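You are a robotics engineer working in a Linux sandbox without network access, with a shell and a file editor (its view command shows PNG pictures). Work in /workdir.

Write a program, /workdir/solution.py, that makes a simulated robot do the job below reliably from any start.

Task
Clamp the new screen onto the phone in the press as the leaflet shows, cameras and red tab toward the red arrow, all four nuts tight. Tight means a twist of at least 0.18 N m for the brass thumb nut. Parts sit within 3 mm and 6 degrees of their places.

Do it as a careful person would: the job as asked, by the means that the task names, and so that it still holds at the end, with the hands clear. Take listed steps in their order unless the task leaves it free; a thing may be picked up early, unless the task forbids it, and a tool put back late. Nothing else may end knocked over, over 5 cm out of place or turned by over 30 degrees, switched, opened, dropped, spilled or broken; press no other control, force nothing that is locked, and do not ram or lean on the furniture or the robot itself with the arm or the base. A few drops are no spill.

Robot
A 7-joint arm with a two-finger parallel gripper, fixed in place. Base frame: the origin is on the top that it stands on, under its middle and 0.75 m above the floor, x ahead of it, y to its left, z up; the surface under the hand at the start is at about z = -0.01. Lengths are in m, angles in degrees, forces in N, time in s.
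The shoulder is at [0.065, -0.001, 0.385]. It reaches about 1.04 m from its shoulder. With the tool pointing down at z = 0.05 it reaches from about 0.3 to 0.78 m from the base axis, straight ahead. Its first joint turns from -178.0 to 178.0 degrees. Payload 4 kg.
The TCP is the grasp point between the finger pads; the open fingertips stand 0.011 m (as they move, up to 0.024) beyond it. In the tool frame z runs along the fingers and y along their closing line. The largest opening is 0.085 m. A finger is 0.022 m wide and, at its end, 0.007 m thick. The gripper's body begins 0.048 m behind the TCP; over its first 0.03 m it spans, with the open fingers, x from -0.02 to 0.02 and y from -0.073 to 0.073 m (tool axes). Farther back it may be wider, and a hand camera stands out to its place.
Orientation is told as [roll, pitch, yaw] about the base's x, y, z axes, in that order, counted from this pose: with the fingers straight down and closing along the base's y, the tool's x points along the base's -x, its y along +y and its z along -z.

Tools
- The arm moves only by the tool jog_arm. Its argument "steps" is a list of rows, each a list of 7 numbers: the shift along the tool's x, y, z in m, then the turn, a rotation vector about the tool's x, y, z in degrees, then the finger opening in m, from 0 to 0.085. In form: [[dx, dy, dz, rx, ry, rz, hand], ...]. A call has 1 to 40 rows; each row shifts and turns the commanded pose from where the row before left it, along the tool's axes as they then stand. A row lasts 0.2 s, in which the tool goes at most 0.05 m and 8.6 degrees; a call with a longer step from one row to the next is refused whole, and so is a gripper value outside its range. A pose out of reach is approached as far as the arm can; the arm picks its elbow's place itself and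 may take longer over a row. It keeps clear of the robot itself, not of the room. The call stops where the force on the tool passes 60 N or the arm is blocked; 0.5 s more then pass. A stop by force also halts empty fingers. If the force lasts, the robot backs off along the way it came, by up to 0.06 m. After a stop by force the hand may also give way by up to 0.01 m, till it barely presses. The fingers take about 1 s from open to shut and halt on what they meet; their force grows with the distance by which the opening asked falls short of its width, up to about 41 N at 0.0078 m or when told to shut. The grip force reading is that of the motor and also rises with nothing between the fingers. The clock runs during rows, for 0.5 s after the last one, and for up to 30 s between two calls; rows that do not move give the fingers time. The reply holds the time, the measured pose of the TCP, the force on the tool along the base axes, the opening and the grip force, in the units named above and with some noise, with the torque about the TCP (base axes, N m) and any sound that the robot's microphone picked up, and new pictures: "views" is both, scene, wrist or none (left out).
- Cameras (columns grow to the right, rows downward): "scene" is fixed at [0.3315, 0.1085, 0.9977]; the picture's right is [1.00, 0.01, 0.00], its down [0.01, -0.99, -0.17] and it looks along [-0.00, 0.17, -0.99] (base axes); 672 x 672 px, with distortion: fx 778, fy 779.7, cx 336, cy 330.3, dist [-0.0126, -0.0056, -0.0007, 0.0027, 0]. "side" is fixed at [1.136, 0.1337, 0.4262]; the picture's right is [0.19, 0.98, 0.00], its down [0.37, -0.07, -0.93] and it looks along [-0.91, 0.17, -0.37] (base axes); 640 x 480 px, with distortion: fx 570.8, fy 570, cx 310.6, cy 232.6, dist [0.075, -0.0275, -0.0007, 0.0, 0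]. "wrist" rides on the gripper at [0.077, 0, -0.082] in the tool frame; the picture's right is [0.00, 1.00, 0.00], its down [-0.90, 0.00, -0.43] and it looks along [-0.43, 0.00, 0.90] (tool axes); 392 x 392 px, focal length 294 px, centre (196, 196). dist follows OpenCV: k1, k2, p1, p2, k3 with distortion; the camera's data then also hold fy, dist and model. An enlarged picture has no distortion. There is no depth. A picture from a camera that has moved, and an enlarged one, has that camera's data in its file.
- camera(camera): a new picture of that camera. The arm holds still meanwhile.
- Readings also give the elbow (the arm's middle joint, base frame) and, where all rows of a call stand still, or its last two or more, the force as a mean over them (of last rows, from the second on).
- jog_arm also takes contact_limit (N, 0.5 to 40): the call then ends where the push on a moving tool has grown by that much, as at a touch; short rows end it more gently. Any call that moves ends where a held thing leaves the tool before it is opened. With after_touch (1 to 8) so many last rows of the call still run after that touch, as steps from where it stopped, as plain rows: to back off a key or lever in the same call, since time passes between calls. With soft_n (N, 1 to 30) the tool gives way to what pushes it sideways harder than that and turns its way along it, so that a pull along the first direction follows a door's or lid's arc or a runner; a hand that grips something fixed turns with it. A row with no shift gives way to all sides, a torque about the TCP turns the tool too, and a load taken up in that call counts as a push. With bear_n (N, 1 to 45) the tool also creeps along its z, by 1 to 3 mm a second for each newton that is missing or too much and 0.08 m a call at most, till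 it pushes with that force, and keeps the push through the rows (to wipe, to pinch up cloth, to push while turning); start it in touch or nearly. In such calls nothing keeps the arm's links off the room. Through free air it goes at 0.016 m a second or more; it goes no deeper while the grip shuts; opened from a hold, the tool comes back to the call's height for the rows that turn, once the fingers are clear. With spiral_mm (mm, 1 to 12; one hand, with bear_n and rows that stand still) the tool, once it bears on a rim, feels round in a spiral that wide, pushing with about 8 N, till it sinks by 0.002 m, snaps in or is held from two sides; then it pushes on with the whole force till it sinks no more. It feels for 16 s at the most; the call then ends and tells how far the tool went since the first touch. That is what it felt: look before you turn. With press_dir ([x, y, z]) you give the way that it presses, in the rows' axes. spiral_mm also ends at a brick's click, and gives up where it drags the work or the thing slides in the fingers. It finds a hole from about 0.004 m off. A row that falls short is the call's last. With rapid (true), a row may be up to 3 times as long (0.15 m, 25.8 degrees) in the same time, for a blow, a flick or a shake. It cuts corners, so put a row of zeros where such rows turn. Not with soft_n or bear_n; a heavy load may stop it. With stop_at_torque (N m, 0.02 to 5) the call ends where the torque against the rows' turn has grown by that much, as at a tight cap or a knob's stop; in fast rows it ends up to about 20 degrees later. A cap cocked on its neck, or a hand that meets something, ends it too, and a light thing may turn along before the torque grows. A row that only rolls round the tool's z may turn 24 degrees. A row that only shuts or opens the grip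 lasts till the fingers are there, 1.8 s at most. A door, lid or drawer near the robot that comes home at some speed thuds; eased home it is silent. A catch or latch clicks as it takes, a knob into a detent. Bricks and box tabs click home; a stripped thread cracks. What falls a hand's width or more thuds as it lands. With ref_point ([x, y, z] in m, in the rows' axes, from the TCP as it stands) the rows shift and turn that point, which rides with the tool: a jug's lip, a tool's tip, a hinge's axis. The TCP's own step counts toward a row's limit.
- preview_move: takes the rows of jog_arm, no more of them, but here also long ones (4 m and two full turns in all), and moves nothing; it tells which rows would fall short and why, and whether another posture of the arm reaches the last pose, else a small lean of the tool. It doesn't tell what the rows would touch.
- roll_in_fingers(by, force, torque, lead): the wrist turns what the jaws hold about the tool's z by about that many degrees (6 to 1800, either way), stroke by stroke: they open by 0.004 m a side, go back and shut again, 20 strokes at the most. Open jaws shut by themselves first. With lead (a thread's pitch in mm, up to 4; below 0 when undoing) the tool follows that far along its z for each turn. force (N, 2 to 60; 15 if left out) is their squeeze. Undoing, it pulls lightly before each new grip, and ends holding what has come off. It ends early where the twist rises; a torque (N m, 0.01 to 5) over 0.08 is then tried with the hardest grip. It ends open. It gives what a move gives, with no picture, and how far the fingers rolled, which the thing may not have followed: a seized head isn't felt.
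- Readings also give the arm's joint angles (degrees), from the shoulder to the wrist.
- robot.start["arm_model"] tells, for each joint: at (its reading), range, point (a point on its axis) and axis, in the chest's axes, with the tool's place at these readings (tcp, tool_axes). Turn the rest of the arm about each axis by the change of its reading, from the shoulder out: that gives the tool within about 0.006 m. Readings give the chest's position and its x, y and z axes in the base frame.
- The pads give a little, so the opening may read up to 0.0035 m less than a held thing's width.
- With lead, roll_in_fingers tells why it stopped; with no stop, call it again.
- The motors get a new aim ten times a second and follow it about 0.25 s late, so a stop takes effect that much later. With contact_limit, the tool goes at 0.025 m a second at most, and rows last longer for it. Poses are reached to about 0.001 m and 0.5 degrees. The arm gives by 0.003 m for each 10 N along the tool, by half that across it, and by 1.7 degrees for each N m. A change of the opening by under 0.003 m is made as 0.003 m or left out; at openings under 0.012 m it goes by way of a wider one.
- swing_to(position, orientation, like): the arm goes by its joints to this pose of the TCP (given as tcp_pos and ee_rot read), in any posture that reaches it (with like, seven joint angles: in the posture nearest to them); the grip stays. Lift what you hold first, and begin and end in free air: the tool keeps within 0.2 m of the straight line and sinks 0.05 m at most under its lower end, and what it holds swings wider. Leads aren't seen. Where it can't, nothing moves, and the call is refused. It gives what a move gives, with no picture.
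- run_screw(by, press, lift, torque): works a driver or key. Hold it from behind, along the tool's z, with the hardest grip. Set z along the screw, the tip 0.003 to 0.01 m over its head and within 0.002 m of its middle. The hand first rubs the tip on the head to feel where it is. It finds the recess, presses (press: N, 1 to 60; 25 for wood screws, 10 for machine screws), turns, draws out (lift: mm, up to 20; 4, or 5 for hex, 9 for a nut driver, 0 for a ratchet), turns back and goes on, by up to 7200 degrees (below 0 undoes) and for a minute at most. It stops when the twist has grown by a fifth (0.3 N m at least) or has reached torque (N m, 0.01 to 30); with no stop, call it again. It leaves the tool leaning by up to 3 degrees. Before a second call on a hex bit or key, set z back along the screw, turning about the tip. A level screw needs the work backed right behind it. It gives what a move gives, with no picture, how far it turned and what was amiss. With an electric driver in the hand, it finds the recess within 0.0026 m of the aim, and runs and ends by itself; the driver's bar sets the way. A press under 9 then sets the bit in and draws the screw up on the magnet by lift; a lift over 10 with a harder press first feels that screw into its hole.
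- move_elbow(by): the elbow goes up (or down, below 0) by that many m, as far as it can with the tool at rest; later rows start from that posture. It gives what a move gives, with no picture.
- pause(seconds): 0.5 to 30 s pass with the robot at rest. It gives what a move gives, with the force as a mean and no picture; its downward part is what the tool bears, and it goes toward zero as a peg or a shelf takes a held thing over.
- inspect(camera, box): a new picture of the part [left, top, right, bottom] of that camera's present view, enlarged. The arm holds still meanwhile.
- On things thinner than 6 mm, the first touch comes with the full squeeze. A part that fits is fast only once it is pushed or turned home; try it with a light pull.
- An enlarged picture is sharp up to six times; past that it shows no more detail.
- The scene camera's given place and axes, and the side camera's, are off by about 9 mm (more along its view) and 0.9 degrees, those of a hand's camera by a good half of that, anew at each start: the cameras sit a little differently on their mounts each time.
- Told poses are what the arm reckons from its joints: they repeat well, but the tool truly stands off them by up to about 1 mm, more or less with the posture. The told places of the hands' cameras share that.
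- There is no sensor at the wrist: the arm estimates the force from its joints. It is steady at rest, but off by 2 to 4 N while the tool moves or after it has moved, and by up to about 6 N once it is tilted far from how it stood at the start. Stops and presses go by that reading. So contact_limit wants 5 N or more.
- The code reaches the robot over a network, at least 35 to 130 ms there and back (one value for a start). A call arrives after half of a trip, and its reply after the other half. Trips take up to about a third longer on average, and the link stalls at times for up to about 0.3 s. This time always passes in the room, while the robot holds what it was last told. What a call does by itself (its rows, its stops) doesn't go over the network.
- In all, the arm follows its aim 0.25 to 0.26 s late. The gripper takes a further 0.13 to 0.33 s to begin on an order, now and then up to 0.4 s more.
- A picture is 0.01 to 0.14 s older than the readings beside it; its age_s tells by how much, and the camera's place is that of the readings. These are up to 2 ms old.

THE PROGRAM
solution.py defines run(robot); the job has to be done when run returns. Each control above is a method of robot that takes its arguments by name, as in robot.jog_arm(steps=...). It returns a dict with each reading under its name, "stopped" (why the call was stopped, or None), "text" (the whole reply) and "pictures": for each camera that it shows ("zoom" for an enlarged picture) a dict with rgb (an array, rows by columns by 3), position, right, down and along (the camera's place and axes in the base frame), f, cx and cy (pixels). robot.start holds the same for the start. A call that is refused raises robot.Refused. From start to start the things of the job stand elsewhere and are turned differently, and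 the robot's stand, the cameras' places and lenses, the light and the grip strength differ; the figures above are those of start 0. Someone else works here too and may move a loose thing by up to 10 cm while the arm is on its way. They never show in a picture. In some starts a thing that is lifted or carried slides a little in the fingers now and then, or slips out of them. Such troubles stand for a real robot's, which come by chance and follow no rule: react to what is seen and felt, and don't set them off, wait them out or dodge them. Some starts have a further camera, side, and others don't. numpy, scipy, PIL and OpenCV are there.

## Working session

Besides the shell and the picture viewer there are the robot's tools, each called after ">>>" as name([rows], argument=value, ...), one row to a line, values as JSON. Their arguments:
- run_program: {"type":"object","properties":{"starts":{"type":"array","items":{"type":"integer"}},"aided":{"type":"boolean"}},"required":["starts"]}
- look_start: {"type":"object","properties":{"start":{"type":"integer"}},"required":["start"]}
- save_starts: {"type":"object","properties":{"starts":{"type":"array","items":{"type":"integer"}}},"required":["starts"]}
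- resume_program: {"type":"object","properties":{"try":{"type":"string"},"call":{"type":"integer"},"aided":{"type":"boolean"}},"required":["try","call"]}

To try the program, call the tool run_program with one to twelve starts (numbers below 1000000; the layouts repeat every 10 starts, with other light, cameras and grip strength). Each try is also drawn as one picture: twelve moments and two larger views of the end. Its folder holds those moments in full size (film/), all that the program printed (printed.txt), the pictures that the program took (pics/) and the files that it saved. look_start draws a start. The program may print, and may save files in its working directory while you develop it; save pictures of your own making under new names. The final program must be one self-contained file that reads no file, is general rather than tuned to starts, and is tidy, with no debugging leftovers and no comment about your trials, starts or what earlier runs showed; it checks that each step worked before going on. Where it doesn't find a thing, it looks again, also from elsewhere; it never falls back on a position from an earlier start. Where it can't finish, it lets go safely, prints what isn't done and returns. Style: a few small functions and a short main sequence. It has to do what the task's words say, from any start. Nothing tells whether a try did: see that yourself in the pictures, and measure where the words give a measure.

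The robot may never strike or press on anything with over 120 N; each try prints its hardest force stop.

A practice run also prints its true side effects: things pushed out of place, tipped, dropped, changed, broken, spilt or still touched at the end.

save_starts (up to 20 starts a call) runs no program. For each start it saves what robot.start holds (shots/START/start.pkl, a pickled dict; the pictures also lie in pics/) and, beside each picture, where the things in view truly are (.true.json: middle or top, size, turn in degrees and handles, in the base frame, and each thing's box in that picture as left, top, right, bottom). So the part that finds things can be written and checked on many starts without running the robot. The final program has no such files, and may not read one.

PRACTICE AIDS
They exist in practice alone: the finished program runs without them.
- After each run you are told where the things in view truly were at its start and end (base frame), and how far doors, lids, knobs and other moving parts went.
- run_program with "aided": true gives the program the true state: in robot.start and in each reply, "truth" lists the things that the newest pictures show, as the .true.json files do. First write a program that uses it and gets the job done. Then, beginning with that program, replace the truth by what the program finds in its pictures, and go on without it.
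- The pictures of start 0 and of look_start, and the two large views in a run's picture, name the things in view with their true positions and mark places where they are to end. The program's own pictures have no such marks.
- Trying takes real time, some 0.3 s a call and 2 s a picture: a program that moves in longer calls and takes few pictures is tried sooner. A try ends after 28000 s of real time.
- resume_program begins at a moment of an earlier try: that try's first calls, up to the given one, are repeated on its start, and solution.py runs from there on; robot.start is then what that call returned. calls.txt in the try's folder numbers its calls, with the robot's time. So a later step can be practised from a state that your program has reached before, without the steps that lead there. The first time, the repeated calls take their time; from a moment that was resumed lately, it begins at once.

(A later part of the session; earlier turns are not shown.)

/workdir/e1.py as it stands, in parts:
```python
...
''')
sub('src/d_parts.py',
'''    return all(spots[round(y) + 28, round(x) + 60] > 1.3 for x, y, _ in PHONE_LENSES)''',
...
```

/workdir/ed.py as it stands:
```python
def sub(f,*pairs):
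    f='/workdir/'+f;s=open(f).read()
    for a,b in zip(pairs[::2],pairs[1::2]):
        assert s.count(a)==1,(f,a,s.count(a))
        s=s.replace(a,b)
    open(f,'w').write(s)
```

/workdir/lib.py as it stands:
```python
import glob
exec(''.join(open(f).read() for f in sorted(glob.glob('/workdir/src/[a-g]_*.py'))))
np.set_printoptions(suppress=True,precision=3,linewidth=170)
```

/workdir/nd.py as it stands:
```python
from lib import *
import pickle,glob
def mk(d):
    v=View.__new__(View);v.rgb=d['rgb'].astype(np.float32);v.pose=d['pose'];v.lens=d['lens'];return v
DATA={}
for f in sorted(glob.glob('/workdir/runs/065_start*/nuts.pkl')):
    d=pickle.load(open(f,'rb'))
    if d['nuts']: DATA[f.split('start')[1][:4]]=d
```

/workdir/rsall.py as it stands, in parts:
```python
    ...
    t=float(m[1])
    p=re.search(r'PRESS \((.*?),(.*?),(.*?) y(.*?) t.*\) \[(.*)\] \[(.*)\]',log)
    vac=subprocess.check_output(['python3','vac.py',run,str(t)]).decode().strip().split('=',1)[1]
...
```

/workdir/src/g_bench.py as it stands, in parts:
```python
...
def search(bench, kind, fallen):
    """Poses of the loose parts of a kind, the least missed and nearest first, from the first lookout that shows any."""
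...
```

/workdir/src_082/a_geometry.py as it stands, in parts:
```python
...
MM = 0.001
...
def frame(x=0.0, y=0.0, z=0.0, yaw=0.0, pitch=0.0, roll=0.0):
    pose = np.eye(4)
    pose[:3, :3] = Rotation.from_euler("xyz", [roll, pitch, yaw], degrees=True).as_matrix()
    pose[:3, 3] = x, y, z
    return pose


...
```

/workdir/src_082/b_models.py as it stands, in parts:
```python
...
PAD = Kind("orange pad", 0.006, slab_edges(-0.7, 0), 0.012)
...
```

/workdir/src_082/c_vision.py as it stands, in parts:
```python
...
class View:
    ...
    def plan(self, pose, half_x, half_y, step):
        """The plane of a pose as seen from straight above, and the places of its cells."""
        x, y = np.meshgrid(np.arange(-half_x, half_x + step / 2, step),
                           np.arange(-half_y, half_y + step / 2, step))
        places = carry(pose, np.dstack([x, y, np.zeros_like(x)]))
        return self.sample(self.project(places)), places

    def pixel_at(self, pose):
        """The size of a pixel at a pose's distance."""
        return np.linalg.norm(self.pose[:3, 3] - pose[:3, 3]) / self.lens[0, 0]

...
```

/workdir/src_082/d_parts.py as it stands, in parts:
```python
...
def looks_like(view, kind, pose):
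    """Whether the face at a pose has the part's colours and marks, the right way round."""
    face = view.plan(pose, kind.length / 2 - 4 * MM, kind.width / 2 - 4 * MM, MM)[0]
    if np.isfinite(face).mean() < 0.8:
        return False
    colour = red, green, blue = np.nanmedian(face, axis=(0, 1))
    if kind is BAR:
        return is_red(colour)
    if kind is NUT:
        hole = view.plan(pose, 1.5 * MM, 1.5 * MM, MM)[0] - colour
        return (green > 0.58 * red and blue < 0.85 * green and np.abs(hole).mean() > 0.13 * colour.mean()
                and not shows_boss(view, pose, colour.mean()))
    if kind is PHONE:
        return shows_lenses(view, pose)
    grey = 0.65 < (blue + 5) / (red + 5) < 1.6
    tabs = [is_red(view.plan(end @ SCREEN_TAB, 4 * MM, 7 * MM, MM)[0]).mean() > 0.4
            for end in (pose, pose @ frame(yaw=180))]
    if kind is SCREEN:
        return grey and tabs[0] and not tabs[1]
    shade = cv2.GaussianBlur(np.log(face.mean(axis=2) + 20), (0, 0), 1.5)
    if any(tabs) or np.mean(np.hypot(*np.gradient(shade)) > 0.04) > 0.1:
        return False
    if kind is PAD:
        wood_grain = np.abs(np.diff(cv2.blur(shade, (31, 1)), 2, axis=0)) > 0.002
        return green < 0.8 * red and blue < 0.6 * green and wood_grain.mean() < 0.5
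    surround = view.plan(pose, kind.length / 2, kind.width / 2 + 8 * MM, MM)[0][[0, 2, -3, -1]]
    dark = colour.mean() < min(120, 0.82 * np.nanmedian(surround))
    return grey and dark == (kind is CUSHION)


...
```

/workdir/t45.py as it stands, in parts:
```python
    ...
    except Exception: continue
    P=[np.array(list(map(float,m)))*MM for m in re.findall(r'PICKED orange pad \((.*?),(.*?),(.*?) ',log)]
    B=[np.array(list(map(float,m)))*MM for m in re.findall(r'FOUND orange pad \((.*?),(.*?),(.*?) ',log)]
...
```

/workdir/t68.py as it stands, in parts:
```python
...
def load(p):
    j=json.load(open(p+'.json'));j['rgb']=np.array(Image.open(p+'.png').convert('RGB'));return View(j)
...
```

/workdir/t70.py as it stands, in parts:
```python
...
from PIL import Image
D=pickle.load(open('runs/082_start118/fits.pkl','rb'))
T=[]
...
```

View /workdir/v/a.png

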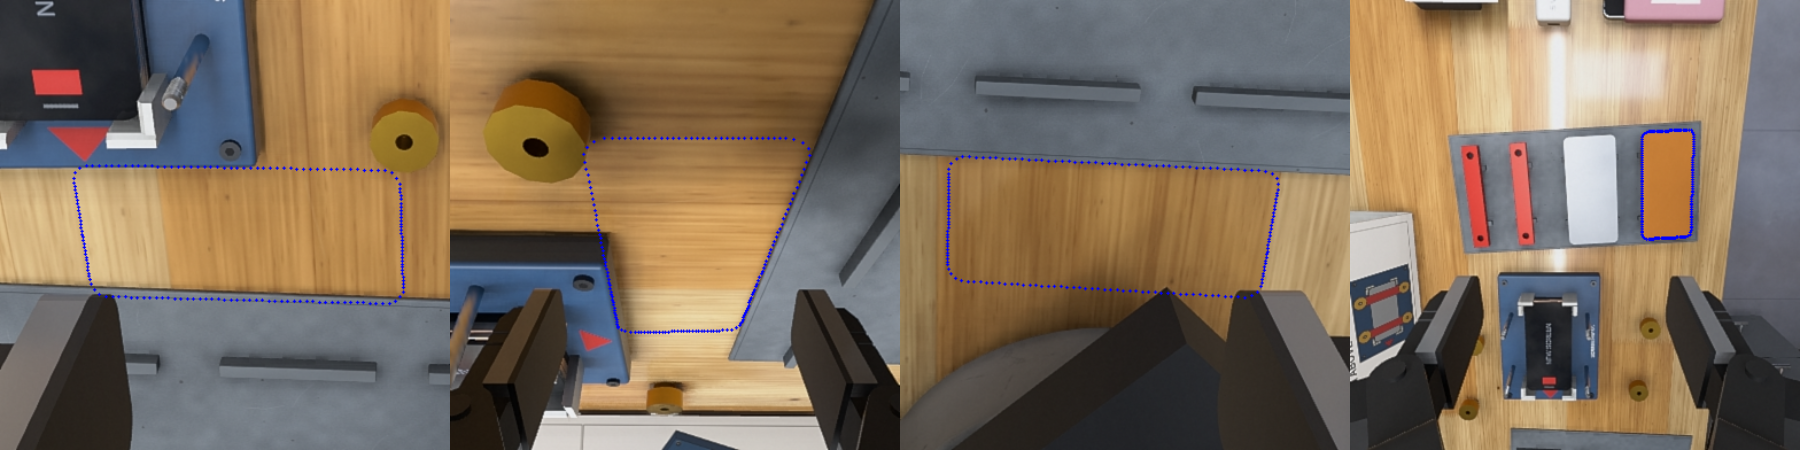

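```bash
cd /workdir && cat > t71.py <<'E'
from nd import *
import random,re
def meas(v,p):
    face=v.plan(p,.058,.025,MM)[0]
    if not np.isfinite(face).all(): return None
    red,green,blue=np.median(face,axis=(0,1))
    if not(green<.8*red and blue<.6*green): return None
    shade=cv2.GaussianBlur(np.log(face.mean(axis=2)+20),(0,0),1.5)
    if np.mean(np.hypot(*np.gradient(shade))>0.04)>0.1: return None
    g1=(np.abs(np.diff(cv2.blur(shade,(31,1)),2,axis=0))>0.002).mean()
    g2=(np.abs(np.diff(cv2.blur(shade.T,(31,1)),2,axis=0))>0.002).mean()
    out=v.plan(p,.062+.006,.029+.006,MM)[0]
    hue=lambda c:np.log((c[...,2]+10)/(c[...,0]+10))
    h0=hue(np.array([red,green,blue]))
    sides=[np.nanmedian(hue(s))-h0 for s in (out[0,10:-10],out[-1,10:-10],out[10:-10,0],out[10:-10,-1])]
    return g1,g2,*np.sort(np.nan_to_num(sides,nan=9))[:2],green/red,v.pixel_at(p)/MM
T,F=[],[];R=random.Random(1)
for f in sorted(sum((glob.glob(f'runs/{r}_*/fits.pkl') for r in ('041','048','056','063','078','082')),[])):
    log=open(f.replace('fits.pkl','log.txt')).read()
    m=re.search(r'PICKED orange pad \((.*?),(.*?),',log);q=re.search(r'PRESS \((.*?),(.*?),',log)
    if not m: continue
    pad=np.array([float(m[1]),float(m[2])])*MM;pr=np.array([float(q[1]),float(q[2])])*MM
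    seen=set()
    for x in pickle.load(open(f,'rb')):
        v=mk(x)
        if len(x['edges'])==len(PAD.edges) and np.allclose(x['edges'],PAD.edges) and x['give'][1]==5:
            d=min(np.hypot(*(x['fit'][:2,3]-c)) for c in (pad,pr));r=meas(v,x['fit'])
            if r and d<.004: T.append(r)
            elif r and d>.08: F.append(r+(1,))
        key=x['rgb'][::40,::40].tobytes()
        if key in seen: continue
        seen.add(key)
        for _ in range(6):
            p=frame(*(x['fit'][:2,3]+[R.uniform(-.2,.2),R.uniform(-.2,.2)]),x['fit'][2,3],R.uniform(0,180))
            if min(np.hypot(*(p[:2,3]-c)) for c in (pad,pr))>.1:
                r=meas(v,p)
                if r: F.append(r+(0,))
T,F=np.array(T),np.array(F);np.savez('t71',T=T,F=F)
pc=[0,1,5,25,50,75,95,99,100]
for n,A in (('true',T),('fitted false',F[F[:,-1]==1]),('random wood',F[F[:,-1]==0])):
    print(n,len(A))
    for k,nm in enumerate(['g1','g2','side1','side2','g/r']): print('  ',nm,np.percentile(A[:,k],pc))
E
time python3 t71.py 2>&1 | grep -v Warn
```

```text
  sides=[np.nanmedian(hue(s))-h0 for s in (out[0,10:-10],out[-1,10:-10],out[10:-10,0],out[10:-10,-1])]
true 268
   g1 [0.    0.    0.    0.    0.012 0.04  0.146 0.18  0.191]
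   g2 [0.    0.    0.    0.    0.003 0.01  0.034 0.054 0.073]
   side1 [0.552 0.555 0.567 0.617 0.808 1.26  1.542 1.554 1.559]
   side2 [0.926 0.981 1.043 1.233 1.288 1.379 1.687 1.706 1.742]
   g/r [0.548 0.566 0.581 0.605 0.625 0.644 0.671 0.682 0.693]
fitted false 67
   g1 [0.019 0.019 0.025 0.038 0.05  0.069 0.107 0.149 0.19 ]
   g2 [0.665 0.681 0.693 0.705 0.712 0.732 0.773 0.785 0.787]
   side1 [-0.118 -0.112 -0.097 -0.052 -0.011  0.014  0.027  0.03   0.031]
   side2 [-0.023 -0.017  0.008  0.065  0.263  0.3    0.377  0.41   0.41 ]
   g/r [0.735 0.735 0.736 0.748 0.752 0.76  0.766 0.77  0.77 ]
random wood 121
   g1 [0.    0.    0.004 0.06  0.157 0.368 0.71  0.77  0.827]
   g2 [0.    0.005 0.009 0.073 0.186 0.337 0.625 0.757 0.813]
   side1 [-0.258 -0.224 -0.101 -0.049 -0.021 -0.005  0.034  0.066  0.339]
   side2 [-0.106 -0.094 -0.038 -0.012  0.007  0.052  0.294  0.343  0.365]
   g/r [0.675 0.687 0.693 0.714 0.737 0.751 0.78  0.786 0.795]
real	0m16.403s
user	0m11.023s
sys	0m2.015s
```

```bash
cd /workdir && python3 - <<'E'
from ed import sub
sub('src/d_parts.py', '''        wood_grain = np.abs(np.diff(cv2.blur(shade, (31, 1)), 2, axis=0)) > 0.002
        return green < 0.8 * red and blue < 0.6 * green and wood_grain.mean() < 0.5
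''','''        wood_grain = max(np.mean(np.abs(np.diff(cv2.blur(way, (31, 1)), 2, axis=0)) > 0.002)
                         for way in (shade, shade.T))
        return green < 0.8 * red and blue < 0.6 * green and wood_grain < 0.5
''')
E
python3 - <<'E'
import glob,re
for f in sorted(sum((glob.glob(f'/workdir/runs/{r}_*/log.txt') for r in ('041','048','056','063','078','082')),[])):
    L=open(f).read().splitlines()
    for i,l in enumerate(L):
        if '!! pick_up' in l:
            a=[x for x in L[:i] if 'FOUND' in x][-1];b=[x for x in L[i:] if 'PICKED' in x]
            print(f.split('/')[3],l[:7],l[18:62],'|',re.search(r'\(.*?\)',a)[0] if '(' in a else '', '->',re.search(r'\(.*?\)',b[0])[0] if b else None)
E
```

```text
041_start50  664.8  the thumb nut is not where it was seen | (318.2,239.4,7.0 y-0.03 t0.00) -> (359.2,180.3,5.8 y0.10 t0.22)
048_start67  285.4  the clamp bar is out of reach | (549.3,395.8,33.1 y173.41 t36.74) -> None
048_start67  318.6  the clamp bar is out of reach | (546.0,396.0,36.8 y173.89 t36.49) -> None
048_start67  386.1  the clamp bar is not where it was seen | (545.9,395.2,58.3 y174.62 t7.24) -> None
048_start67  427.4  the arm fell short of a pose | (548.9,393.3,5.2 y174.35 t27.83) -> None
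048_start67  463.7  the arm fell short of a pose | (549.1,393.2,5.2 y174.36 t27.60) -> None
048_start67  695.9  the clamp bar is not where it was seen | (388.4,369.5,73.8 y90.47 t3.92) -> None
056_start71  284.4  the thumb nut is not where it was seen | (544.3,-242.2,15.6 y-44.94 t0.00) -> (497.5,-180.2,15.5 y-45.00 t0.32)
056_start74  444.0  the thumb nut is not where it was seen | (221.9,474.0,6.1 y0.04 t0.00) -> (168.9,475.9,6.7 y0.20 t0.20)
063_start1010  663.0  the thumb nut is not where it was seen | (359.3,181.0,5.9 y-0.01 t0.00) -> (419.7,209.1,5.8 y0.00 t0.14)
063_start83  616.7  the thumb nut is not where it was seen | (286.6,-311.7,15.8 y-44.97 t0.00) -> (348.8,-377.1,16.4 y-44.90 t0.10)
078_start100  475.2  the thumb nut is not where it was seen | (318.6,240.1,6.0 y0.08 t0.00) -> (263.0,462.3,6.1 y-0.20 t0.14)
078_start101  956.4  the thumb nut is out of reach |  -> (458.5,-201.2,19.2 y-45.40 t0.10)
078_start101 1061.9  the thumb nut is out of reach |  -> (458.5,-201.2,19.2 y-45.40 t0.10)
078_start101 1152.0  the thumb nut is out of reach |  -> (458.5,-201.2,19.2 y-45.40 t0.10)
078_start104  444.9  the thumb nut is not where it was seen | (223.5,474.7,6.2 y-0.14 t0.00) -> (138.4,477.3,7.0 y-0.10 t0.14)
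082_start112  618.0  the thumb nut is not where it was seen | (355.4,205.7,5.8 y0.02 t0.00) -> (389.2,247.8,5.7 y-44.90 t0.10)
082_start118  162.7  the orange pad is not where it was seen | (297.8,-236.8,20.1 y45.81 t4.35) -> (464.4,-518.2,15.6 y-41.50 t0.22)
082_start118  247.2  the orange pad is not where it was seen | (149.4,-125.6,53.9 y44.91 t5.24) -> (464.4,-518.2,15.6 y-41.50 t0.22)
```

```bash
cd /workdir && ls && cat build.sh && cat sm.sh && wc -l src/*.py solution.py && diff -r src src_082
```

```text
__pycache__
after.py
arm0.py
arm1.py
ba0.py
build.sh
cfg.py
cfg.sh
cfgall.py
debug.py
dev.py
e1.py
e2.py
ed.py
exp.py
fits.py
gather.py
held.py
inject.py
inject2.py
inject3.py
inject4.py
inject5.py
inject6.py
k.py
laps.py
lf.sh
lg.sh
lib.py
looks.py
mosaic.py
moved.py
nd.py
p1.py
pics
resume.py
ri.sh
rs.sh
rsall.py
runs
short.py
shots
slips.py
sm.sh
solution.py
src
src_017
src_025
src_031
src_041
src_048
src_055
src_063
src_077
src_082
start0
t1.py
t10.py
t2.py
t20.py
t21.py
t22.py
t23.py
t24.py
t25.py
t26.py
t27.py
t28.py
t29.py
t3.py
t30.py
t31.py
t32.py
t33.py
t34.py
t35.py
t36.py
t37.py
t38.py
t39.py
t4.py
t40.py
t41.py
t42.py
t43.py
t44.py
t45.py
t46.py
t47.py
t48.py
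t49.py
t5.py
t50.py
t51.py
t52.py
t53.py
t54.py
t55.py
t56.py
t57.py
t58.py
t6.py
t60.py
t61.py
t62.py
t63.py
t64.py
t65.py
t66.py
t67.py
t68.py
t7.py
t70.py
t71.npz
t71.py
t8.py
t9.py
t_model.py
t_press.py
tq.py
v
vac.py
#!/bin/sh
cd /workdir; cat src/[a-z]_*.py "$@" > solution.py; python3 -m py_compile solution.py && wc -l solution.py
#!/bin/sh
# summary of troubles: sm.sh 017
for d in runs/$1_start*; do echo "== $d: $(tail -1 $d/printed.txt | cut -c1-110) t=$(tail -1 $d/log.txt | awk '{print $1}') seated=$(grep -c ' INPLACE' $d/log.txt) lowers=$(grep -c 'mv L' $d/log.txt)"; grep -E '!!' $d/log.txt | grep -v -E '!! (pick_up|insert|measure_hold|search|turn_nut short)|carry_in DROPPED|PLACE .* False' | sed -e 's/  */ /g' -e 's/carry_in //' | cut -c1-110 | head -${2:-6}; done
    78 src/a_geometry.py
    85 src/b_models.py
   157 src/c_vision.py
   148 src/d_parts.py
   147 src/e_arm.py
    89 src/f_press.py
   580 src/g_bench.py
  1349 solution.py
  2633 total
diff -r src/d_parts.py src_082/d_parts.py
111,113c111,112
<         wood_grain = max(np.mean(np.abs(np.diff(cv2.blur(way, (31, 1)), 2, axis=0)) > 0.002)
<                          for way in (shade, shade.T))
<         return green < 0.8 * red and blue < 0.6 * green and wood_grain < 0.5
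---
>         wood_grain = np.abs(np.diff(cv2.blur(shade, (31, 1)), 2, axis=0)) > 0.002
>         return green < 0.8 * red and blue < 0.6 * green and wood_grain.mean() < 0.5
```

```bash
cd /workdir && cat src/a_*.py src/b_*.py src/c_*.py
```

```text
"""Clamp a new screen onto a phone in the screen press.

Poses are 4 x 4 matrices in the base frame. A thing's frame has its origin in the middle of
its top face, z up and x along its length; the press's x points away from its red arrow.
"""
import contextlib
import itertools
import re
from dataclasses import dataclass

import cv2
import numpy as np
from scipy.ndimage import shift
from scipy.optimize import least_squares
from scipy.spatial.transform import Rotation

MM = 0.001
inv = np.linalg.inv


class Trouble(Exception):
    """A step could not be done."""


class Lost(Trouble):
    """A part is nowhere to be seen."""


# ---------------------------------------------------------------- poses

def frame(x=0.0, y=0.0, z=0.0, yaw=0.0, pitch=0.0, roll=0.0):
    pose = np.eye(4)
    pose[:3, :3] = Rotation.from_euler("xyz", [roll, pitch, yaw], degrees=True).as_matrix()
    pose[:3, 3] = x, y, z
    return pose


DOWNWARD = frame(roll=180)      # the tool over a thing, with the hand camera on its +x side


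def carry(pose, points):
    return np.asarray(points) @ pose[:3, :3].T + pose[:3, 3]


def wrap(angle):
    return (angle + 180) % 360 - 180


def yaw_of(pose):
    return np.degrees(np.arctan2(pose[1, 0], pose[0, 0]))


def tilt_of(pose):
    return np.degrees(np.arccos(min(1.0, abs(pose[2, 2]))))


def apart(a, b):
    """Level distance between two poses."""
    return np.hypot(*(a[:2, 3] - b[:2, 3]))


def at_height(pose, z):
    moved = pose.copy()
    moved[2, 3] = z
    return moved


def raised(pose, by):
    return at_height(pose, pose[2, 3] + by)


def levelled(pose):
    return frame(*pose[:3, 3], yaw_of(pose))


def offset_of(pose):
    """A pose's shift and its turn as a rotation vector in degrees."""
    return pose[:3, 3], Rotation.from_matrix(pose[:3, :3]).as_rotvec(degrees=True)


# ---------------------------------------------------------------- shapes of the things
# An outline is a table of edge points: x, y, z, the outward normal, and the height of the wall
# below. A wall that faces the camera is seen by its foot, or left out if its height is UNCLEAR.

UNCLEAR = np.nan


def line(start, end, z=0.0, wall=UNCLEAR, spacing=2.5):
    """Edge points between two corners, taken anticlockwise; sizes in mm."""
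    start, end = np.array(start, float), np.array(end, float)
    length = np.hypot(*(end - start))
    dx, dy = (end - start) / length
    count = max(2, round(length / spacing))
    return np.array([[*(start + (end - start) * (k + 0.5) / count) * MM, z * MM, dy, -dx, wall * MM]
                     for k in range(count)])


def arc(x, y, radius, count, z=0.0, wall=0.0, span=360):
    angles = np.radians((np.arange(count) + 0.5) * span / count)
    return np.array([[(x + radius * c) * MM, (y + radius * s) * MM, z * MM, c, s, wall * MM]
                     for c, s in zip(np.cos(angles), np.sin(angles))])


def mirrored(*edges):
    """A whole outline from its quarter."""
    quarter = np.vstack(edges)
    return np.vstack([quarter * [sx, sy, 1, sx, sy, 1] for sx in (1, -1) for sy in (1, -1)])


def slab_edges(z, wall):
    return mirrored(line((62, 0), (62, 22), z, wall, 1.5), arc(55, 22, 7, 4, z, wall, span=90),
                    line((55, 29), (0, 29), z, wall))


@dataclass(frozen=True, eq=False)
class Kind:
    name: str
    thickness: float
    edges: np.ndarray
    bite: float                 # how far below its top the fingertips take it
    length: float = 0.124
    width: float = 0.058
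    rest: float = 0.010         # how high over the table it is laid out
    play: float = 0.0045        # how far its width between the fingers may be off
    least_share: float = 0.7    # how much of its outline has to show


# The phone's shiny rim gives no sure edge, so it is known by its label, battery, chip and camera lenses.
PHONE_LENSES = [(-38.4, 1.7, 4.4), (-31.4, 13.9, 4.4), (-44.9, 16.0, 3.3)]      # x, y, radius in mm
PHONE_INSIDES = np.vstack([
    line((0, 14), (0, 2), 0, 0, 1.5), line((1, 1.5), (30, 1.5), 0, 0), line((30, 14.6), (1, 14.6), 0, 0),
    line((30, 23.3), (-19, 23.3), -1.1, 0), line((12, -22), (31, -22), -1.1, 0),
    line((52.9, -21), (52.9, -9), -2.5, 0, 1), *(arc(*lens, 14, -0.4) for lens in PHONE_LENSES)])

SCREEN_TAB = frame(x=-0.0474)
TAB_EDGES = mirrored(line((5, 0), (5, 7.5), 0, 0, 1), line((4.5, 8.1), (0, 8.1), 0, 0, 1))
TAB_EDGES[:, 0] += SCREEN_TAB[0, 3]

CUSHION = Kind("black cushion", 0.005, slab_edges(-0.7, 3), 0.012)
PHONE = Kind("phone", 0.007, PHONE_INSIDES, 0.013)
SCREEN = Kind("new screen", 0.003, np.vstack([slab_edges(-0.3, 0.5), TAB_EDGES]), 0.010)
PAD = Kind("orange pad", 0.006, slab_edges(-0.7, 0), 0.012)
PLATE = Kind("pressure plate", 0.010, slab_edges(-1, 0), 0.0115)
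BAR = Kind("clamp bar", 0.010, mirrored(line((59, 0), (59, 8), -0.5, 0, 1), line((58, 8.8), (0, 8.8), -0.5, 0),
                                        arc(48, 0, 4.2, 14, span=180)), 0.015, 0.118, 0.018)
TUMBLED_BAR = Kind("clamp bar", 0.015, BAR.edges, 0.013, BAR.length, 0.015, 0.0, 0.007)     # rolled by any angle
NUT = Kind("thumb nut", 0.016, np.vstack([arc(0, 0, 12.7, 40), arc(0, 0, 12.7, 24, wall=11), arc(0, 0, 3.2, 16)]),
           0.014, 0.025, 0.025, 0.0, least_share=0.55)
TUMBLED_NUT = Kind("thumb nut", 0.019, NUT.edges, 0.017, 0.021, 0.021, 0.0, 0.007)          # on its side or head
NUT_SOLIDS = np.array([np.vstack([arc(0, 0, radius, 24, z)[:, :3] for z in ends])           # its head and its boss
                       for radius, ends in ((12.5, (8, -3)), (8, (-3, -8)))])

PRESS_EDGES = np.vstack([
    mirrored(line((89.7, 0), (89.7, 58), -1.7, spacing=5), line((84, 63.7), (0, 63.7), -1.7, spacing=5),
             line((67.5, 17), (67.5, 33), 25.9), line((66, 34.5), (50, 34.5), 25.9),
             arc(81, 55, 4, 8, 2.3, UNCLEAR)),
    line((-71.9, -10), (-71.9, 10), wall=0), line((-73, 11.3), (-85, 1), wall=0),
    line((-85, -1), (-73, -11.3), wall=0)])
BED_HEIGHT = 0.016                      # over the table; the heights below are over the bed
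GUIDE_TOP, STACK_TOP, THREAD_START, STUD_TOP = 0.026, 0.031, 0.0465, 0.053
STUD_X, STUD_Y = 0.038, 0.048
STUD_POINTS = np.vstack([arc(sx * 38, sy * 48, 3, 6, z)[:, :3] for sx in (1, -1) for sy in (1, -1) for z in (35, 53)])
PITCH = 1.0                             # mm


# ---------------------------------------------------------------- pictures

class View:
    """A picture with its camera's pose, corrected by the error of the camera's mount."""

    def __init__(self, picture, mount=np.eye(4)):
        self.told = np.eye(4)
        self.told[:3] = np.column_stack([picture[k] for k in ("right", "down", "along", "position")])
        self.pose = self.told @ mount
        self.lens = np.array([[picture["f"], 0, picture["cx"]],
                              [0, picture.get("fy", picture["f"]), picture["cy"]], [0, 0, 1.0]])
        self.rgb = np.asarray(picture["rgb"], np.float32)
        if picture.get("dist") is not None:
            self.rgb = cv2.undistort(self.rgb, self.lens, np.asarray(picture["dist"], float))

    def project(self, points):
        rays = carry(inv(self.pose), points) @ self.lens.T
        return rays[..., :2] / np.maximum(rays[..., 2:], 1e-6)

    def sample(self, pixels):
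        """Colours at a 2-D array of pixels; NaN outside the picture."""
        return cv2.remap(self.rgb, pixels.astype(np.float32), None, cv2.INTER_LINEAR,
                         borderValue=(np.nan,) * 3)

    def plan(self, pose, half_x, half_y, step):
        """The plane of a pose as seen from straight above, and the places of its cells."""
        x, y = np.meshgrid(np.arange(-half_x, half_x + step / 2, step),
                           np.arange(-half_y, half_y + step / 2, step))
        places = carry(pose, np.dstack([x, y, np.zeros_like(x)]))
        return self.sample(self.project(places)), places

    def pixel_at(self, pose):
        """The size of a pixel at a pose's distance."""
        return np.linalg.norm(self.pose[:3, 3] - pose[:3, 3]) / self.lens[0, 0]

    def apart(self, a, b):
        """Distance between two poses across the line of sight."""
        return np.linalg.norm(self.project(a[:3, 3]) - self.project(b[:3, 3])) * self.pixel_at(a)


def is_red(rgb):
    red, green, blue = np.moveaxis(rgb, -1, 0)
    return (red > 1.5 * np.maximum(green, blue) + 10) & (blue + 5 > 0.6 * green)


def oblongs(mask, plane, step):
    """Pose, length and width of each well-filled oblong patch in a square plan of a plane."""
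    for contour in cv2.findContours(np.uint8(mask), cv2.RETR_EXTERNAL, cv2.CHAIN_APPROX_SIMPLE)[0]:
        middle, sides, angle = cv2.minAreaRect(contour)
        if cv2.contourArea(contour) > 0.75 * sides[0] * sides[1]:
            x, y = (np.array(middle) - (len(mask) - 1) / 2) * step
            yaw = wrap(2 * angle + 180 * (sides[0] < sides[1])) / 2
            yield plane @ frame(x, y, 0, yaw), max(sides) * step, min(sides) * step


def shows_arrow(view, press):
    """Whether a patch much redder than the blue plate lies where the press's arrow belongs."""
    red, green, blue = np.moveaxis(view.plan(press @ frame(x=-0.077), 0.012, 0.014, MM)[0], 2, 0)
    redness = np.nan_to_num((red + blue - 2 * green) / (red + blue + 2 * green + 20))
    return np.percentile(redness, 92) > max(0, np.median(redness)) + 0.08


def spot_press(view, height):
    """Rough pose of the press: a blue plate of the right size with a red arrow at one end."""
    plane, camera = frame(*view.pose[:2, 3], height), view.pose[:3, 3]
    rgb = view.plan(plane, 0.75, 0.75, 2 * MM)[0]
    blueness = (rgb[..., 2] - rgb[..., 0]) / (rgb[..., 2] + rgb[..., 0] + 10)
    best, best_error = None, 0.3
    for threshold in (0.03, 0.08, 0.15, 0.22):
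        blue = cv2.morphologyEx(np.uint8(blueness > threshold), cv2.MORPH_OPEN, np.ones((2, 2)))
        for patch, length, width in oblongs(blue, plane, 2 * MM):
            if not 0.14 < length < 0.22:
                continue
            scale = length / 0.180
            error = abs(scale - 1) + 2 * abs(width / scale / 0.128 - 1)
            for end in (0, 180):
                pose = frame(*camera + (patch[:3, 3] - camera) / scale, yaw_of(patch) + end)
                if error < best_error and shows_arrow(view, pose):
                    best, best_error = pose, error
    return best


def find_edges(view, pose, edges, reach):
    """Look across each visible model edge, within reach (m), for the sharpest change of colour.

    Returns the model points, the picture's normals there, the pixels found and their contrast.
    """
    facing = np.sum((carry(inv(pose), view.pose[:3, 3])[:2] - edges[:, :2]) * edges[:, 3:5], axis=1) > 0
    model = edges[:, :3] - np.outer(np.where(facing, edges[:, 5], 0), [0, 0, 1])
    clear = np.isfinite(model[:, 2])
    model, outward = model[clear], edges[clear, 3:5] @ pose[:3, :2].T
    points = carry(pose, model)
    pixels = view.project(points)
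    along = view.project(points + MM * np.cross(pose[:3, 2], outward)) - pixels
    normals = along[:, ::-1] * [1, -1] / np.linalg.norm(along, axis=1, keepdims=True)
    span = max(3.0, reach / view.pixel_at(pose))
    offsets = np.arange(-span - 1, span + 1.25, 0.5)
    across = pixels[:, None] + offsets[:, None] * normals[:, None]
    profile = np.mean([view.sample(across + k * along[:, None]) for k in (-0.6, 0, 0.6)], axis=0)
    contrast = np.linalg.norm(profile[:, 3:] - profile[:, :-3], axis=2)
    offsets = (offsets[3:] + offsets[:-3]) / 2
    use = np.isfinite(contrast).all(axis=1)
    contrast = contrast[use]
    peak = 1 + np.argmax((contrast * np.exp(-(offsets / span) ** 2))[:, 1:-1], axis=1)
    before, top, after = (contrast[np.arange(len(peak)), peak + k] for k in (-1, 0, 1))
    offset = offsets[peak] + 0.5 * np.clip((after - before) / (4 * top - 2 * before - 2 * after + 1e-6), -1, 1)
    return model[use], normals[use], pixels[use] + offset[:, None] * normals[use], top


def nudged(pose, change):
    """A pose shifted (mm) and turned (degrees: yaw, pitch, roll) in its own frame."""
    return pose @ frame(*np.multiply(change[:3], MM), *change[3:])


def fit_outline(view, pose, edges, give, reaches=(4, 3, 2, 1.2, 0.8)):
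    """Fit an outline to a picture; give says how far each of nudged's six values may stray.

    Returns the pose and the share of the visible outline that lies on an edge in the picture.
    """
    change, share, pixel = np.zeros(6), 0.0, view.pixel_at(pose) / MM
    for reach in reaches:
        points, normals, found, contrast = find_edges(view, nudged(pose, change), edges, reach * MM)
        if len(points) < len(edges) / 4:
            return pose, 0.0
        weight = np.minimum(contrast / 20, 1)

        def misses(change):
            seen = view.project(carry(nudged(pose, change), points))
            return np.sum((seen - found) * normals, axis=1) * pixel

        def residuals(change):
            off = misses(change) / (reach / 3)
            return np.r_[weight * off / (1 + off ** 2) ** 0.4, change / give]

        change = least_squares(residuals, change, max_nfev=20).x
        share = np.mean((np.abs(misses(change)) < max(0.45, 0.6 * pixel)) & (contrast > 8))
    return nudged(pose, change), share


def best_fit(view, guesses, edges, give):
    """The best of the fits from several guesses, the likeliest first: a later one has to be clearly better."""
    best, best_share = guesses[0], 0.0
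    for guess in guesses:
        pose, share = fit_outline(view, guess, edges, give)
        if share > best_share + 0.02:
            best, best_share = pose, share
        if best_share > 0.95:
            break
    return best, best_share


def along_sight(view, pose, lifts):
    """The pose moved along the camera's line of sight, so that it rises by each lift (mm)."""
    sight = view.pose[:3, 3] - pose[:3, 3]
    return [frame(*sight / sight[2] * lift * MM) @ pose for lift in lifts]
```

```bash
cd /workdir && cat src/d_*.py src/e_*.py src/f_*.py
```

```text
# ---------------------------------------------------------------- recognising the parts

def peaks(score, least):
    """Row and column of each local maximum of a map."""
    return np.argwhere((score >= cv2.dilate(score, np.ones((9, 9), np.uint8))) & (score > least))


def rectangles(view, kind, centre, tilt, radius):
    """Scored poses round a centre, tilted as given, where all four sides of a part lie on edges."""
    step = 2 * MM
    length, width = kind.length / step, kind.width / step
    for yaw in range(0, 180, 3):
        pose = centre @ frame(0, 0, 0, yaw, *tilt)
        rgb, places = view.plan(pose, radius + kind.length / 2, radius + kind.length / 2, step)
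        across, along = (np.nan_to_num(np.linalg.norm(slope, axis=2))
                         for slope in np.gradient(np.sqrt(rgb + 10), axis=(0, 1)))
        ends = cv2.blur(np.tanh(2 * np.maximum(along - across, 0)), (1, round(0.8 * width) | 1))
        sides = cv2.blur(np.tanh(2 * np.maximum(across - along, 0)), (round(0.9 * length) | 1, 1))
        score = np.prod([shift(ends, (0, sign * length / 2), order=1) * shift(sides, (sign * width / 2, 0), order=1)
                         for sign in (1, -1)], axis=0) ** 0.25
        for row, column in peaks(score, 0.5):
            yield score[row, column], frame(*places[row, column] - pose[:3, 3]) @ pose


def holes(view, centre, radius):
    """Scored poses round a centre where a spot like a nut's hole is darker than the whole ring about it."""
    rgb, places = view.plan(centre, radius + 0.03, radius + 0.03, MM)
    shade = cv2.blur(np.log(np.nan_to_num(rgb[..., 1]) + 10), (3, 3))
    distance = np.hypot(*np.mgrid[-9:10, -9:10])
    score = cv2.erode(shade, np.uint8((6 < distance) & (distance < 9))) - shade
    for row, column in peaks(score, 0.3):
        yield score[row, column], frame(*places[row, column], yaw_of(centre))


def red_strips(view, centre, radius):
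    """Level poses round a centre of the red patches as long as a bar, whichever of its faces they show."""
    red = is_red(view.plan(centre, radius + 0.08, radius + 0.08, MM)[0])
    return [pose for pose, length, width in oblongs(red, centre, MM)
            if 0.09 < length < 0.15 and 0.006 < width < 0.035 and apart(pose, centre) < radius]


def brass_map(view, centre, radius, step, bulk):
    """Where a plan is yellower than the bulk of it (in per cent), from 0 to 1, and the places of its cells."""
    rgb, places = view.plan(centre, radius, radius, step)
    yellow = (rgb[..., 1] - rgb[..., 2]) / (rgb[..., 1] + rgb[..., 2] + 10)
    return np.nan_to_num(np.clip((yellow - np.nanpercentile(yellow, bulk) - 0.03) / 0.08, 0, 1)), places


def brass_spots(view, centre, radius):
    """Level poses round a centre of the brass patches about as large as a nut."""
    brass, places = brass_map(view, centre, radius, 2 * MM, bulk=96)
    score = cv2.GaussianBlur(brass, (0, 0), 3) - cv2.GaussianBlur(brass, (0, 0), 9)
    return [frame(*places[row, column], yaw_of(centre)) for row, column in peaks(score, 0.18)]


def match_tumbled_nut(view, guess):
    """The level pose, x from boss to head, of the tumbled nut whose silhouette fits the brass near a guess, or None."""
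    step, best, best_score = 0.5 * MM, None, 0.6
    brass, places = brass_map(view, guess, 0.044, step, bulk=80)
    sight = carry(inv(guess), view.pose[:3, 3])
    for yaw, pitch in [(0, 180), *itertools.product(range(0, 360, 10), [90])]:
        solids = carry(frame(yaw=yaw, pitch=pitch), NUT_SOLIDS)
        depths = solids[..., 2:].min() + TUMBLED_NUT.thickness - solids[..., 2:]
        silhouette = np.zeros((97, 97), np.float32)
        for solid in solids[..., :2] + depths * sight[:2] / sight[2]:
            cv2.fillConvexPoly(silhouette, cv2.convexHull(np.int32(solid / step + 48.5)), 1)
        _, score, _, (column, row) = cv2.minMaxLoc(cv2.matchTemplate(brass, silhouette, cv2.TM_CCOEFF_NORMED))
        if score > best_score:
            best, best_score = frame(*places[row + 48, column + 48], yaw_of(guess) + yaw), score
    return best


def shows_boss(view, nut, brightness):
    """Whether a close picture has an edge where a nut's face is plain, unless the nut lies on its head."""
    contrast = find_edges(view, nut, arc(0, 0, 8, 24), 2 * MM)[3]
    return view.pixel_at(nut) < 0.55 * MM and np.sum(contrast > 0.15 * (brightness + 20)) > 4


def shows_lenses(view, pose):
    shade = view.plan(pose, 0.06, 0.028, MM)[0].mean(axis=2)
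    spots = cv2.blur(shade, (13, 13)) / (cv2.blur(shade, (5, 5)) + 10)
    spots = cv2.dilate(spots, np.ones((7, 7), np.uint8))
    return sum(spots[round(y) + 28, round(x) + 60] > 1.3 for x, y, _ in PHONE_LENSES) >= 2


def looks_like(view, kind, pose):
    """Whether the face at a pose has the part's colours and marks, the right way round."""
    face = view.plan(pose, kind.length / 2 - 4 * MM, kind.width / 2 - 4 * MM, MM)[0]
    if np.isfinite(face).mean() < 0.8:
        return False
    colour = red, green, blue = np.nanmedian(face, axis=(0, 1))
    if kind is BAR:
        return is_red(colour)
    if kind is NUT:
        hole = view.plan(pose, 1.5 * MM, 1.5 * MM, MM)[0] - colour
        return (green > 0.58 * red and blue < 0.85 * green and np.abs(hole).mean() > 0.13 * colour.mean()
                and not shows_boss(view, pose, colour.mean()))
    if kind is PHONE:
        return shows_lenses(view, pose)
    grey = 0.65 < (blue + 5) / (red + 5) < 1.6
    tabs = [is_red(view.plan(end @ SCREEN_TAB, 4 * MM, 7 * MM, MM)[0]).mean() > 0.4
            for end in (pose, pose @ frame(yaw=180))]
    if kind is SCREEN:
        return grey and tabs[0] and not tabs[1]
    shade = cv2.GaussianBlur(np.log(face.mean(axis=2) + 20), (0, 0), 1.5)
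    if any(tabs) or np.mean(np.hypot(*np.gradient(shade)) > 0.04) > 0.1:
        return False
    if kind is PAD:
        wood_grain = max(np.mean(np.abs(np.diff(cv2.blur(way, (31, 1)), 2, axis=0)) > 0.002)
                         for way in (shade, shade.T))
        return green < 0.8 * red and blue < 0.6 * green and wood_grain < 0.5
    surround = view.plan(pose, kind.length / 2, kind.width / 2 + 8 * MM, MM)[0][[0, 2, -3, -1]]
    dark = colour.mean() < min(120, 0.82 * np.nanmedian(surround))
    return grey and dark == (kind is CUSHION)


def fit_part(view, kind, guesses, askew):
    """A lying part's pose near one of the guesses and how well it fits; unless askew it keeps their tilt."""
    lean = 5 if askew else 0.02
    give = [5, 5, 5 if askew else 0.5, 0.02 if kind is NUT else 3, lean, lean]
    pose, share = best_fit(view, guesses, kind.edges, give)
    return levelled(pose) if tilt_of(pose) < 2.5 else pose, share if looks_like(view, kind, pose) else 0.0


def locate(view, kind, centre, radius, tilts=((0, 0),), lifts=(0,)):
    """The pose of each part of a kind that a picture shows within a radius of a centre.

    They are sought at the given tilts (pitch, roll) and at the given heights (mm) over the centre.
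    """
    guesses = []
    for plane in along_sight(view, centre, lifts):
        guesses += holes(view, plane, radius) if kind is NUT else [
            guess for tilt in tilts for guess in rectangles(view, kind, plane, tilt, radius)]
    fits, overlap = [], 0.8 * kind.width
    for _, guess in sorted(guesses, key=lambda item: -item[0]):
        if len(fits) == 60 or apart(guess, centre) > radius or any(
                share > 0.85 and view.apart(pose, guess) < overlap for pose, share in fits):
            continue
        ends = [end for end in (guess, guess @ frame(yaw=180)) if looks_like(view, kind, end)]
        if ends:
            fits.append(fit_part(view, kind, ends if kind is PHONE else ends[:1], askew=len(lifts) > 1))
    found = []
    for pose, share in sorted(fits, key=lambda fit: -fit[1]):
        if share > kind.least_share - 0.08 and all(view.apart(other, pose) > overlap for other in found):
            found.append(pose)
    return found


# ---------------------------------------------------------------- the arm

def fingertip_lead(opening):
    """How far the fingertips stand beyond the TCP; they swing forward as they close."""
    return np.sqrt(0.0575 ** 2 - (opening / 2 - 0.0055) ** 2) - 0.033


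def bearing(pose):
    """Direction of a pose as seen from the arm's first joint."""
    return np.degrees(np.arctan2(pose[1, 3], pose[0, 3] - 0.06))


def box_corners(pose, half_x, half_y):
    return carry(pose, [[sx * half_x, sy * half_y, 0] for sx in (1, -1) for sy in (1, -1)])


class Arm:
    """Moves by absolute poses and takes pictures with the hand camera."""

    def __init__(self, robot):
        self.robot = robot
        self.take(robot.start)
        self.aim = self.pose
        self.opening = 0.085
        self.camera = inv(self.pose) @ View(robot.start["pictures"]["wrist"]).told
        self.mount = np.eye(4)

    def take(self, reading):
        self.reading = reading
        roll, pitch, yaw = reading["ee_rot"]
        self.pose = frame(*reading["tcp_pos"], yaw, pitch, roll) @ frame(pitch=180)

    def wrist_angle(self, goal):
        """About where the last joint would stand at a pose."""
        return wrap(self.reading["joint angles"][6] + yaw_of(goal) - bearing(goal)
                    - yaw_of(self.aim) + bearing(self.aim))

    def rows(self, goals, step, degrees=8):
        """Rows that lead through the poses, turning the way that the last joint can go."""
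        rows, last = [], self.aim
        for start, goal in zip((self.aim, *goals), goals):
            turn = wrap(yaw_of(goal) - yaw_of(start))
            if abs(turn) > 20:
                turn = self.wrist_angle(goal) - self.wrist_angle(start) + wrap(bearing(goal) - bearing(start))
            lean = Rotation.from_matrix((inv(frame(yaw=turn) @ start) @ goal)[:3, :3]).as_rotvec(degrees=True)
            way = goal[:3, 3] - start[:3, 3]
            count = 1 + int(max(np.linalg.norm(way) / step, (abs(turn) + np.linalg.norm(lean)) / degrees))
            for share in np.arange(1, count + 1) / count:
                pose = frame(yaw=turn * share) @ start
                pose[:3, :3] = pose[:3, :3] @ Rotation.from_rotvec(lean * share, degrees=True).as_matrix()
                pose[:3, 3] = start[:3, 3] + way * share
                rows.append([*np.concatenate(offset_of(inv(last) @ pose)).tolist(), self.opening])
                last = pose
        return rows

    def reaches(self, *goals):
        return (all(abs(self.wrist_angle(goal)) < 168 for goal in goals)
                and "fall short" not in self.robot.preview_move(steps=self.rows(goals, 0.1, 25))["text"])

    def jog(self, rows, **options):
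        for first in range(0, len(rows), 40):
            self.take(self.robot.jog_arm(steps=rows[first:first + 40], views="none", **options))
            if self.reading["stopped"]:
                break

    def is_pushing(self):
        return np.linalg.norm(self.reading["wrist_force"]) > 14

    def attempt(self, goal, step, rest=0, **options):
        """Go straight toward a pose; true if it was reached.

        Rows count from the commanded pose, which is kept as the aim and eased toward the readings.
        """
        self.jog(self.rows([goal], step) + [[0.0] * 6 + [self.opening]] * rest, **options)
        stopped = self.reading["stopped"]
        aim = at_height(goal, self.pose[2, 3]) if stopped else goal
        miss, turn = offset_of(inv(aim) @ self.pose)
        error = max(np.linalg.norm(miss) / MM, 2 * np.linalg.norm(turn))
        if not stopped and (options and error < 8 or self.is_pushing()):
            self.aim = aim
        else:
            self.aim = aim @ frame(*0.3 * miss, *0.3 * turn[::-1]) if error < 3 else self.pose
        return error < 3 and not stopped

    def move(self, goal, step=0.035, rest=0):
        for _ in range(3):
            if self.attempt(goal, step, rest):
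                return
            if self.reading["stopped"] or self.is_pushing():
                break
        raise Trouble(self.reading["stopped"] or "the arm fell short of a pose")

    def lower(self, goal, step=4 * MM, force=6):
        """Go down gently; true if nothing was in the way."""
        return self.attempt(goal, step, contact_limit=force)

    def rise(self, height):
        if self.aim[2, 3] < height - 2 * MM:
            self.move(at_height(self.aim, height), step=0.02)

    def straighten(self):
        """Return to the plain posture, elbow up, if the arm has wound itself out of it."""
        joints = self.reading["joint angles"]
        if abs(joints[4]) < 90 and abs(joints[2]) > 30:
            self.take(self.robot.move_elbow(by=0.3))
        elif abs(joints[4]) > 90 and self.opening > 0:
            self.rise(0.33)
            heading = float(bearing(self.pose))
            self.take(self.robot.swing_to(position=carry(frame(x=0.06, yaw=heading), [0.4, 0, 0.35]).tolist(),
                                          orientation=[0, 0, wrap(heading + 180)],
                                          like=[heading, 20, 0, 100, 0, 60, 0]))
            self.aim = self.pose

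    def travel(self, goal, height):
        """Go to a pose by way of a height that clears everything."""
        self.rise(height)
        self.straighten()
        self.move(at_height(goal, max(height, goal[2, 3])), rest=1)
        if goal[2, 3] < height:
            self.move(goal, step=0.02)

    def grip(self, opening):
        self.opening = opening
        self.jog([[0.0] * 6 + [opening]])

    def release(self):
        if self.opening == 0:
            self.grip(min(0.085, self.reading["width"] + 0.01))

    def holds(self, kind):
        return self.opening == 0 and abs(self.reading["width"] - kind.width) < kind.play

    def view(self):
        return View(self.robot.camera(camera="wrist")["pictures"]["wrist"], self.mount)

    def close_view(self, pose, half_x, half_y):
        """An enlarged picture of a rectangle round a pose."""
        lens = self.robot.start["pictures"]["wrist"]
        rays = carry(inv(self.pose @ self.camera @ self.mount), box_corners(pose, half_x, half_y))
        pixels = rays[:, :2] / rays[:, 2:] * lens["f"] + [lens["cx"], lens["cy"]]
        full = len(lens["rgb"])
        side = np.clip(np.ptp(pixels, axis=0).max(), full / 6, full - 2)
        corner = np.clip((pixels.min(axis=0) + pixels.max(axis=0) - side) / 2, 0, full - side)
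        box = [int(value) for value in (*corner, *(corner + side))]
        return View(self.robot.inspect(camera="wrist", box=box)["pictures"]["zoom"], self.mount)


# ---------------------------------------------------------------- finding the press

FAR_STATIONS = [(0, 0), (-80, 0), (0, -0.075), (100, 0), (0, 0.06), (45, -0.04), (-45, 0.04), (20, 0)]  # turn, shift
NEAR_TURNS = [90, -80, 0, 45, -45, 20]


def viewpoint(target, heading, height):
    """The tool pose from which the camera looks steeply down on a target; it leans back for a far one."""
    lean = -12 if np.hypot(*target[:2, 3]) > 0.62 else 0
    return frame(*target[:3, 3], heading, lean) @ frame(x=0.3 * height - 0.055, z=height) @ DOWNWARD


def survey(arm):
    """Pictures from both cameras: at first as the arm stands, then as it turns, drawn in clear of the walls."""
    yield from (View(arm.robot.start["pictures"][camera]) for camera in ("scene", "wrist"))
    first = bearing(arm.pose)
    for turn in (0, 25, 50, 75, 40, 5, -25, -50):
        heading = np.clip(first - np.copysign(1, first) * turn, -90, 90)
        arm.travel(frame(x=0.06, yaw=heading) @ frame(x=0.33, z=0.38, pitch=-25) @ DOWNWARD, 0.32)
        yield View(arm.robot.camera(camera="scene")["pictures"]["scene"])
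        yield arm.view()


def search_press(arm):
    for view in survey(arm):
        press = spot_press(view, 0.01)
        if press is not None:
            return press
    raise Trouble("the press was not found")


def sight_press(arm, press, stations, count):
    """Picture the press from so many stations; returns each camera's told pose and the press as it saw it."""
    sightings = []
    for station in stations:
        arm.move(station, rest=2)
        view = arm.close_view(press, 0.115, 0.09) if sightings else arm.view()
        spotted = spot_press(view, press[2, 3])
        guesses = [press] + ([] if spotted is None else along_sight(view, spotted, range(0, 25, 5)))
        pose, share = best_fit(view, guesses, PRESS_EDGES, [5, 5, 10, 3, 1, 1])
        if share > 0.8:
            press = press if sightings else levelled(pose)
            sightings.append((view.told, inv(view.pose) @ pose))
        if len(sightings) == count:
            return sightings
    raise Trouble("the press could not be measured")


def solve_mount(sightings, press):
    """The camera mount's error and the press's pose, at its given height, that agree with all sightings."""
    def rays(pose):
        points = carry(pose, PRESS_EDGES[::4, :3])
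        return points[:, :2] / points[:, 2:]

    def unpack(values):
        return nudged(np.eye(4), values[:6]), nudged(press, [*values[6:8], 0, values[8], 0, 0])

    def misses(values):
        mount, pose = unpack(values)
        return np.ravel([rays(inv(told @ mount) @ pose) - rays(seen) for told, seen in sightings]) / MM

    return unpack(least_squares(misses, np.zeros(9)).x)


def touch_press(arm, press):
    """Pictures from upright poses leave the height open: settle it by a light touch."""
    arm.opening = 0.058
    tool = press @ frame(z=fingertip_lead(arm.opening)) @ DOWNWARD
    arm.travel(raised(tool, 0.03), tool[2, 3] + 0.12)
    if arm.lower(raised(tool, -0.035), step=3 * MM):
        raise Trouble("the press's bed was not where it was seen")
    press = raised(press, arm.pose[2, 3] - tool[2, 3])
    arm.rise(press[2, 3] + 0.1)
    arm.opening = 0.085
    return press


def measure_press(arm, press):
    """Measure the press, and with it how the hand camera really sits, from several sides, far and near."""
    arm.travel(viewpoint(press, yaw_of(press), 0.3), 0.32)
    far = sight_press(arm, press, [viewpoint(press @ frame(y=aside), yaw_of(press) + turn, 0.19)
                                   for turn, aside in FAR_STATIONS], 5)
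    press = touch_press(arm, solve_mount(far, levelled(np.matmul(*far[0])))[1])
    arm.mount, press = solve_mount(far, press)
    near = sight_press(arm, press, [press @ frame(z=0.1, yaw=turn) @ DOWNWARD for turn in NEAR_TURNS], 3)
    arm.mount, press = solve_mount(far + near, press)
    return press
```

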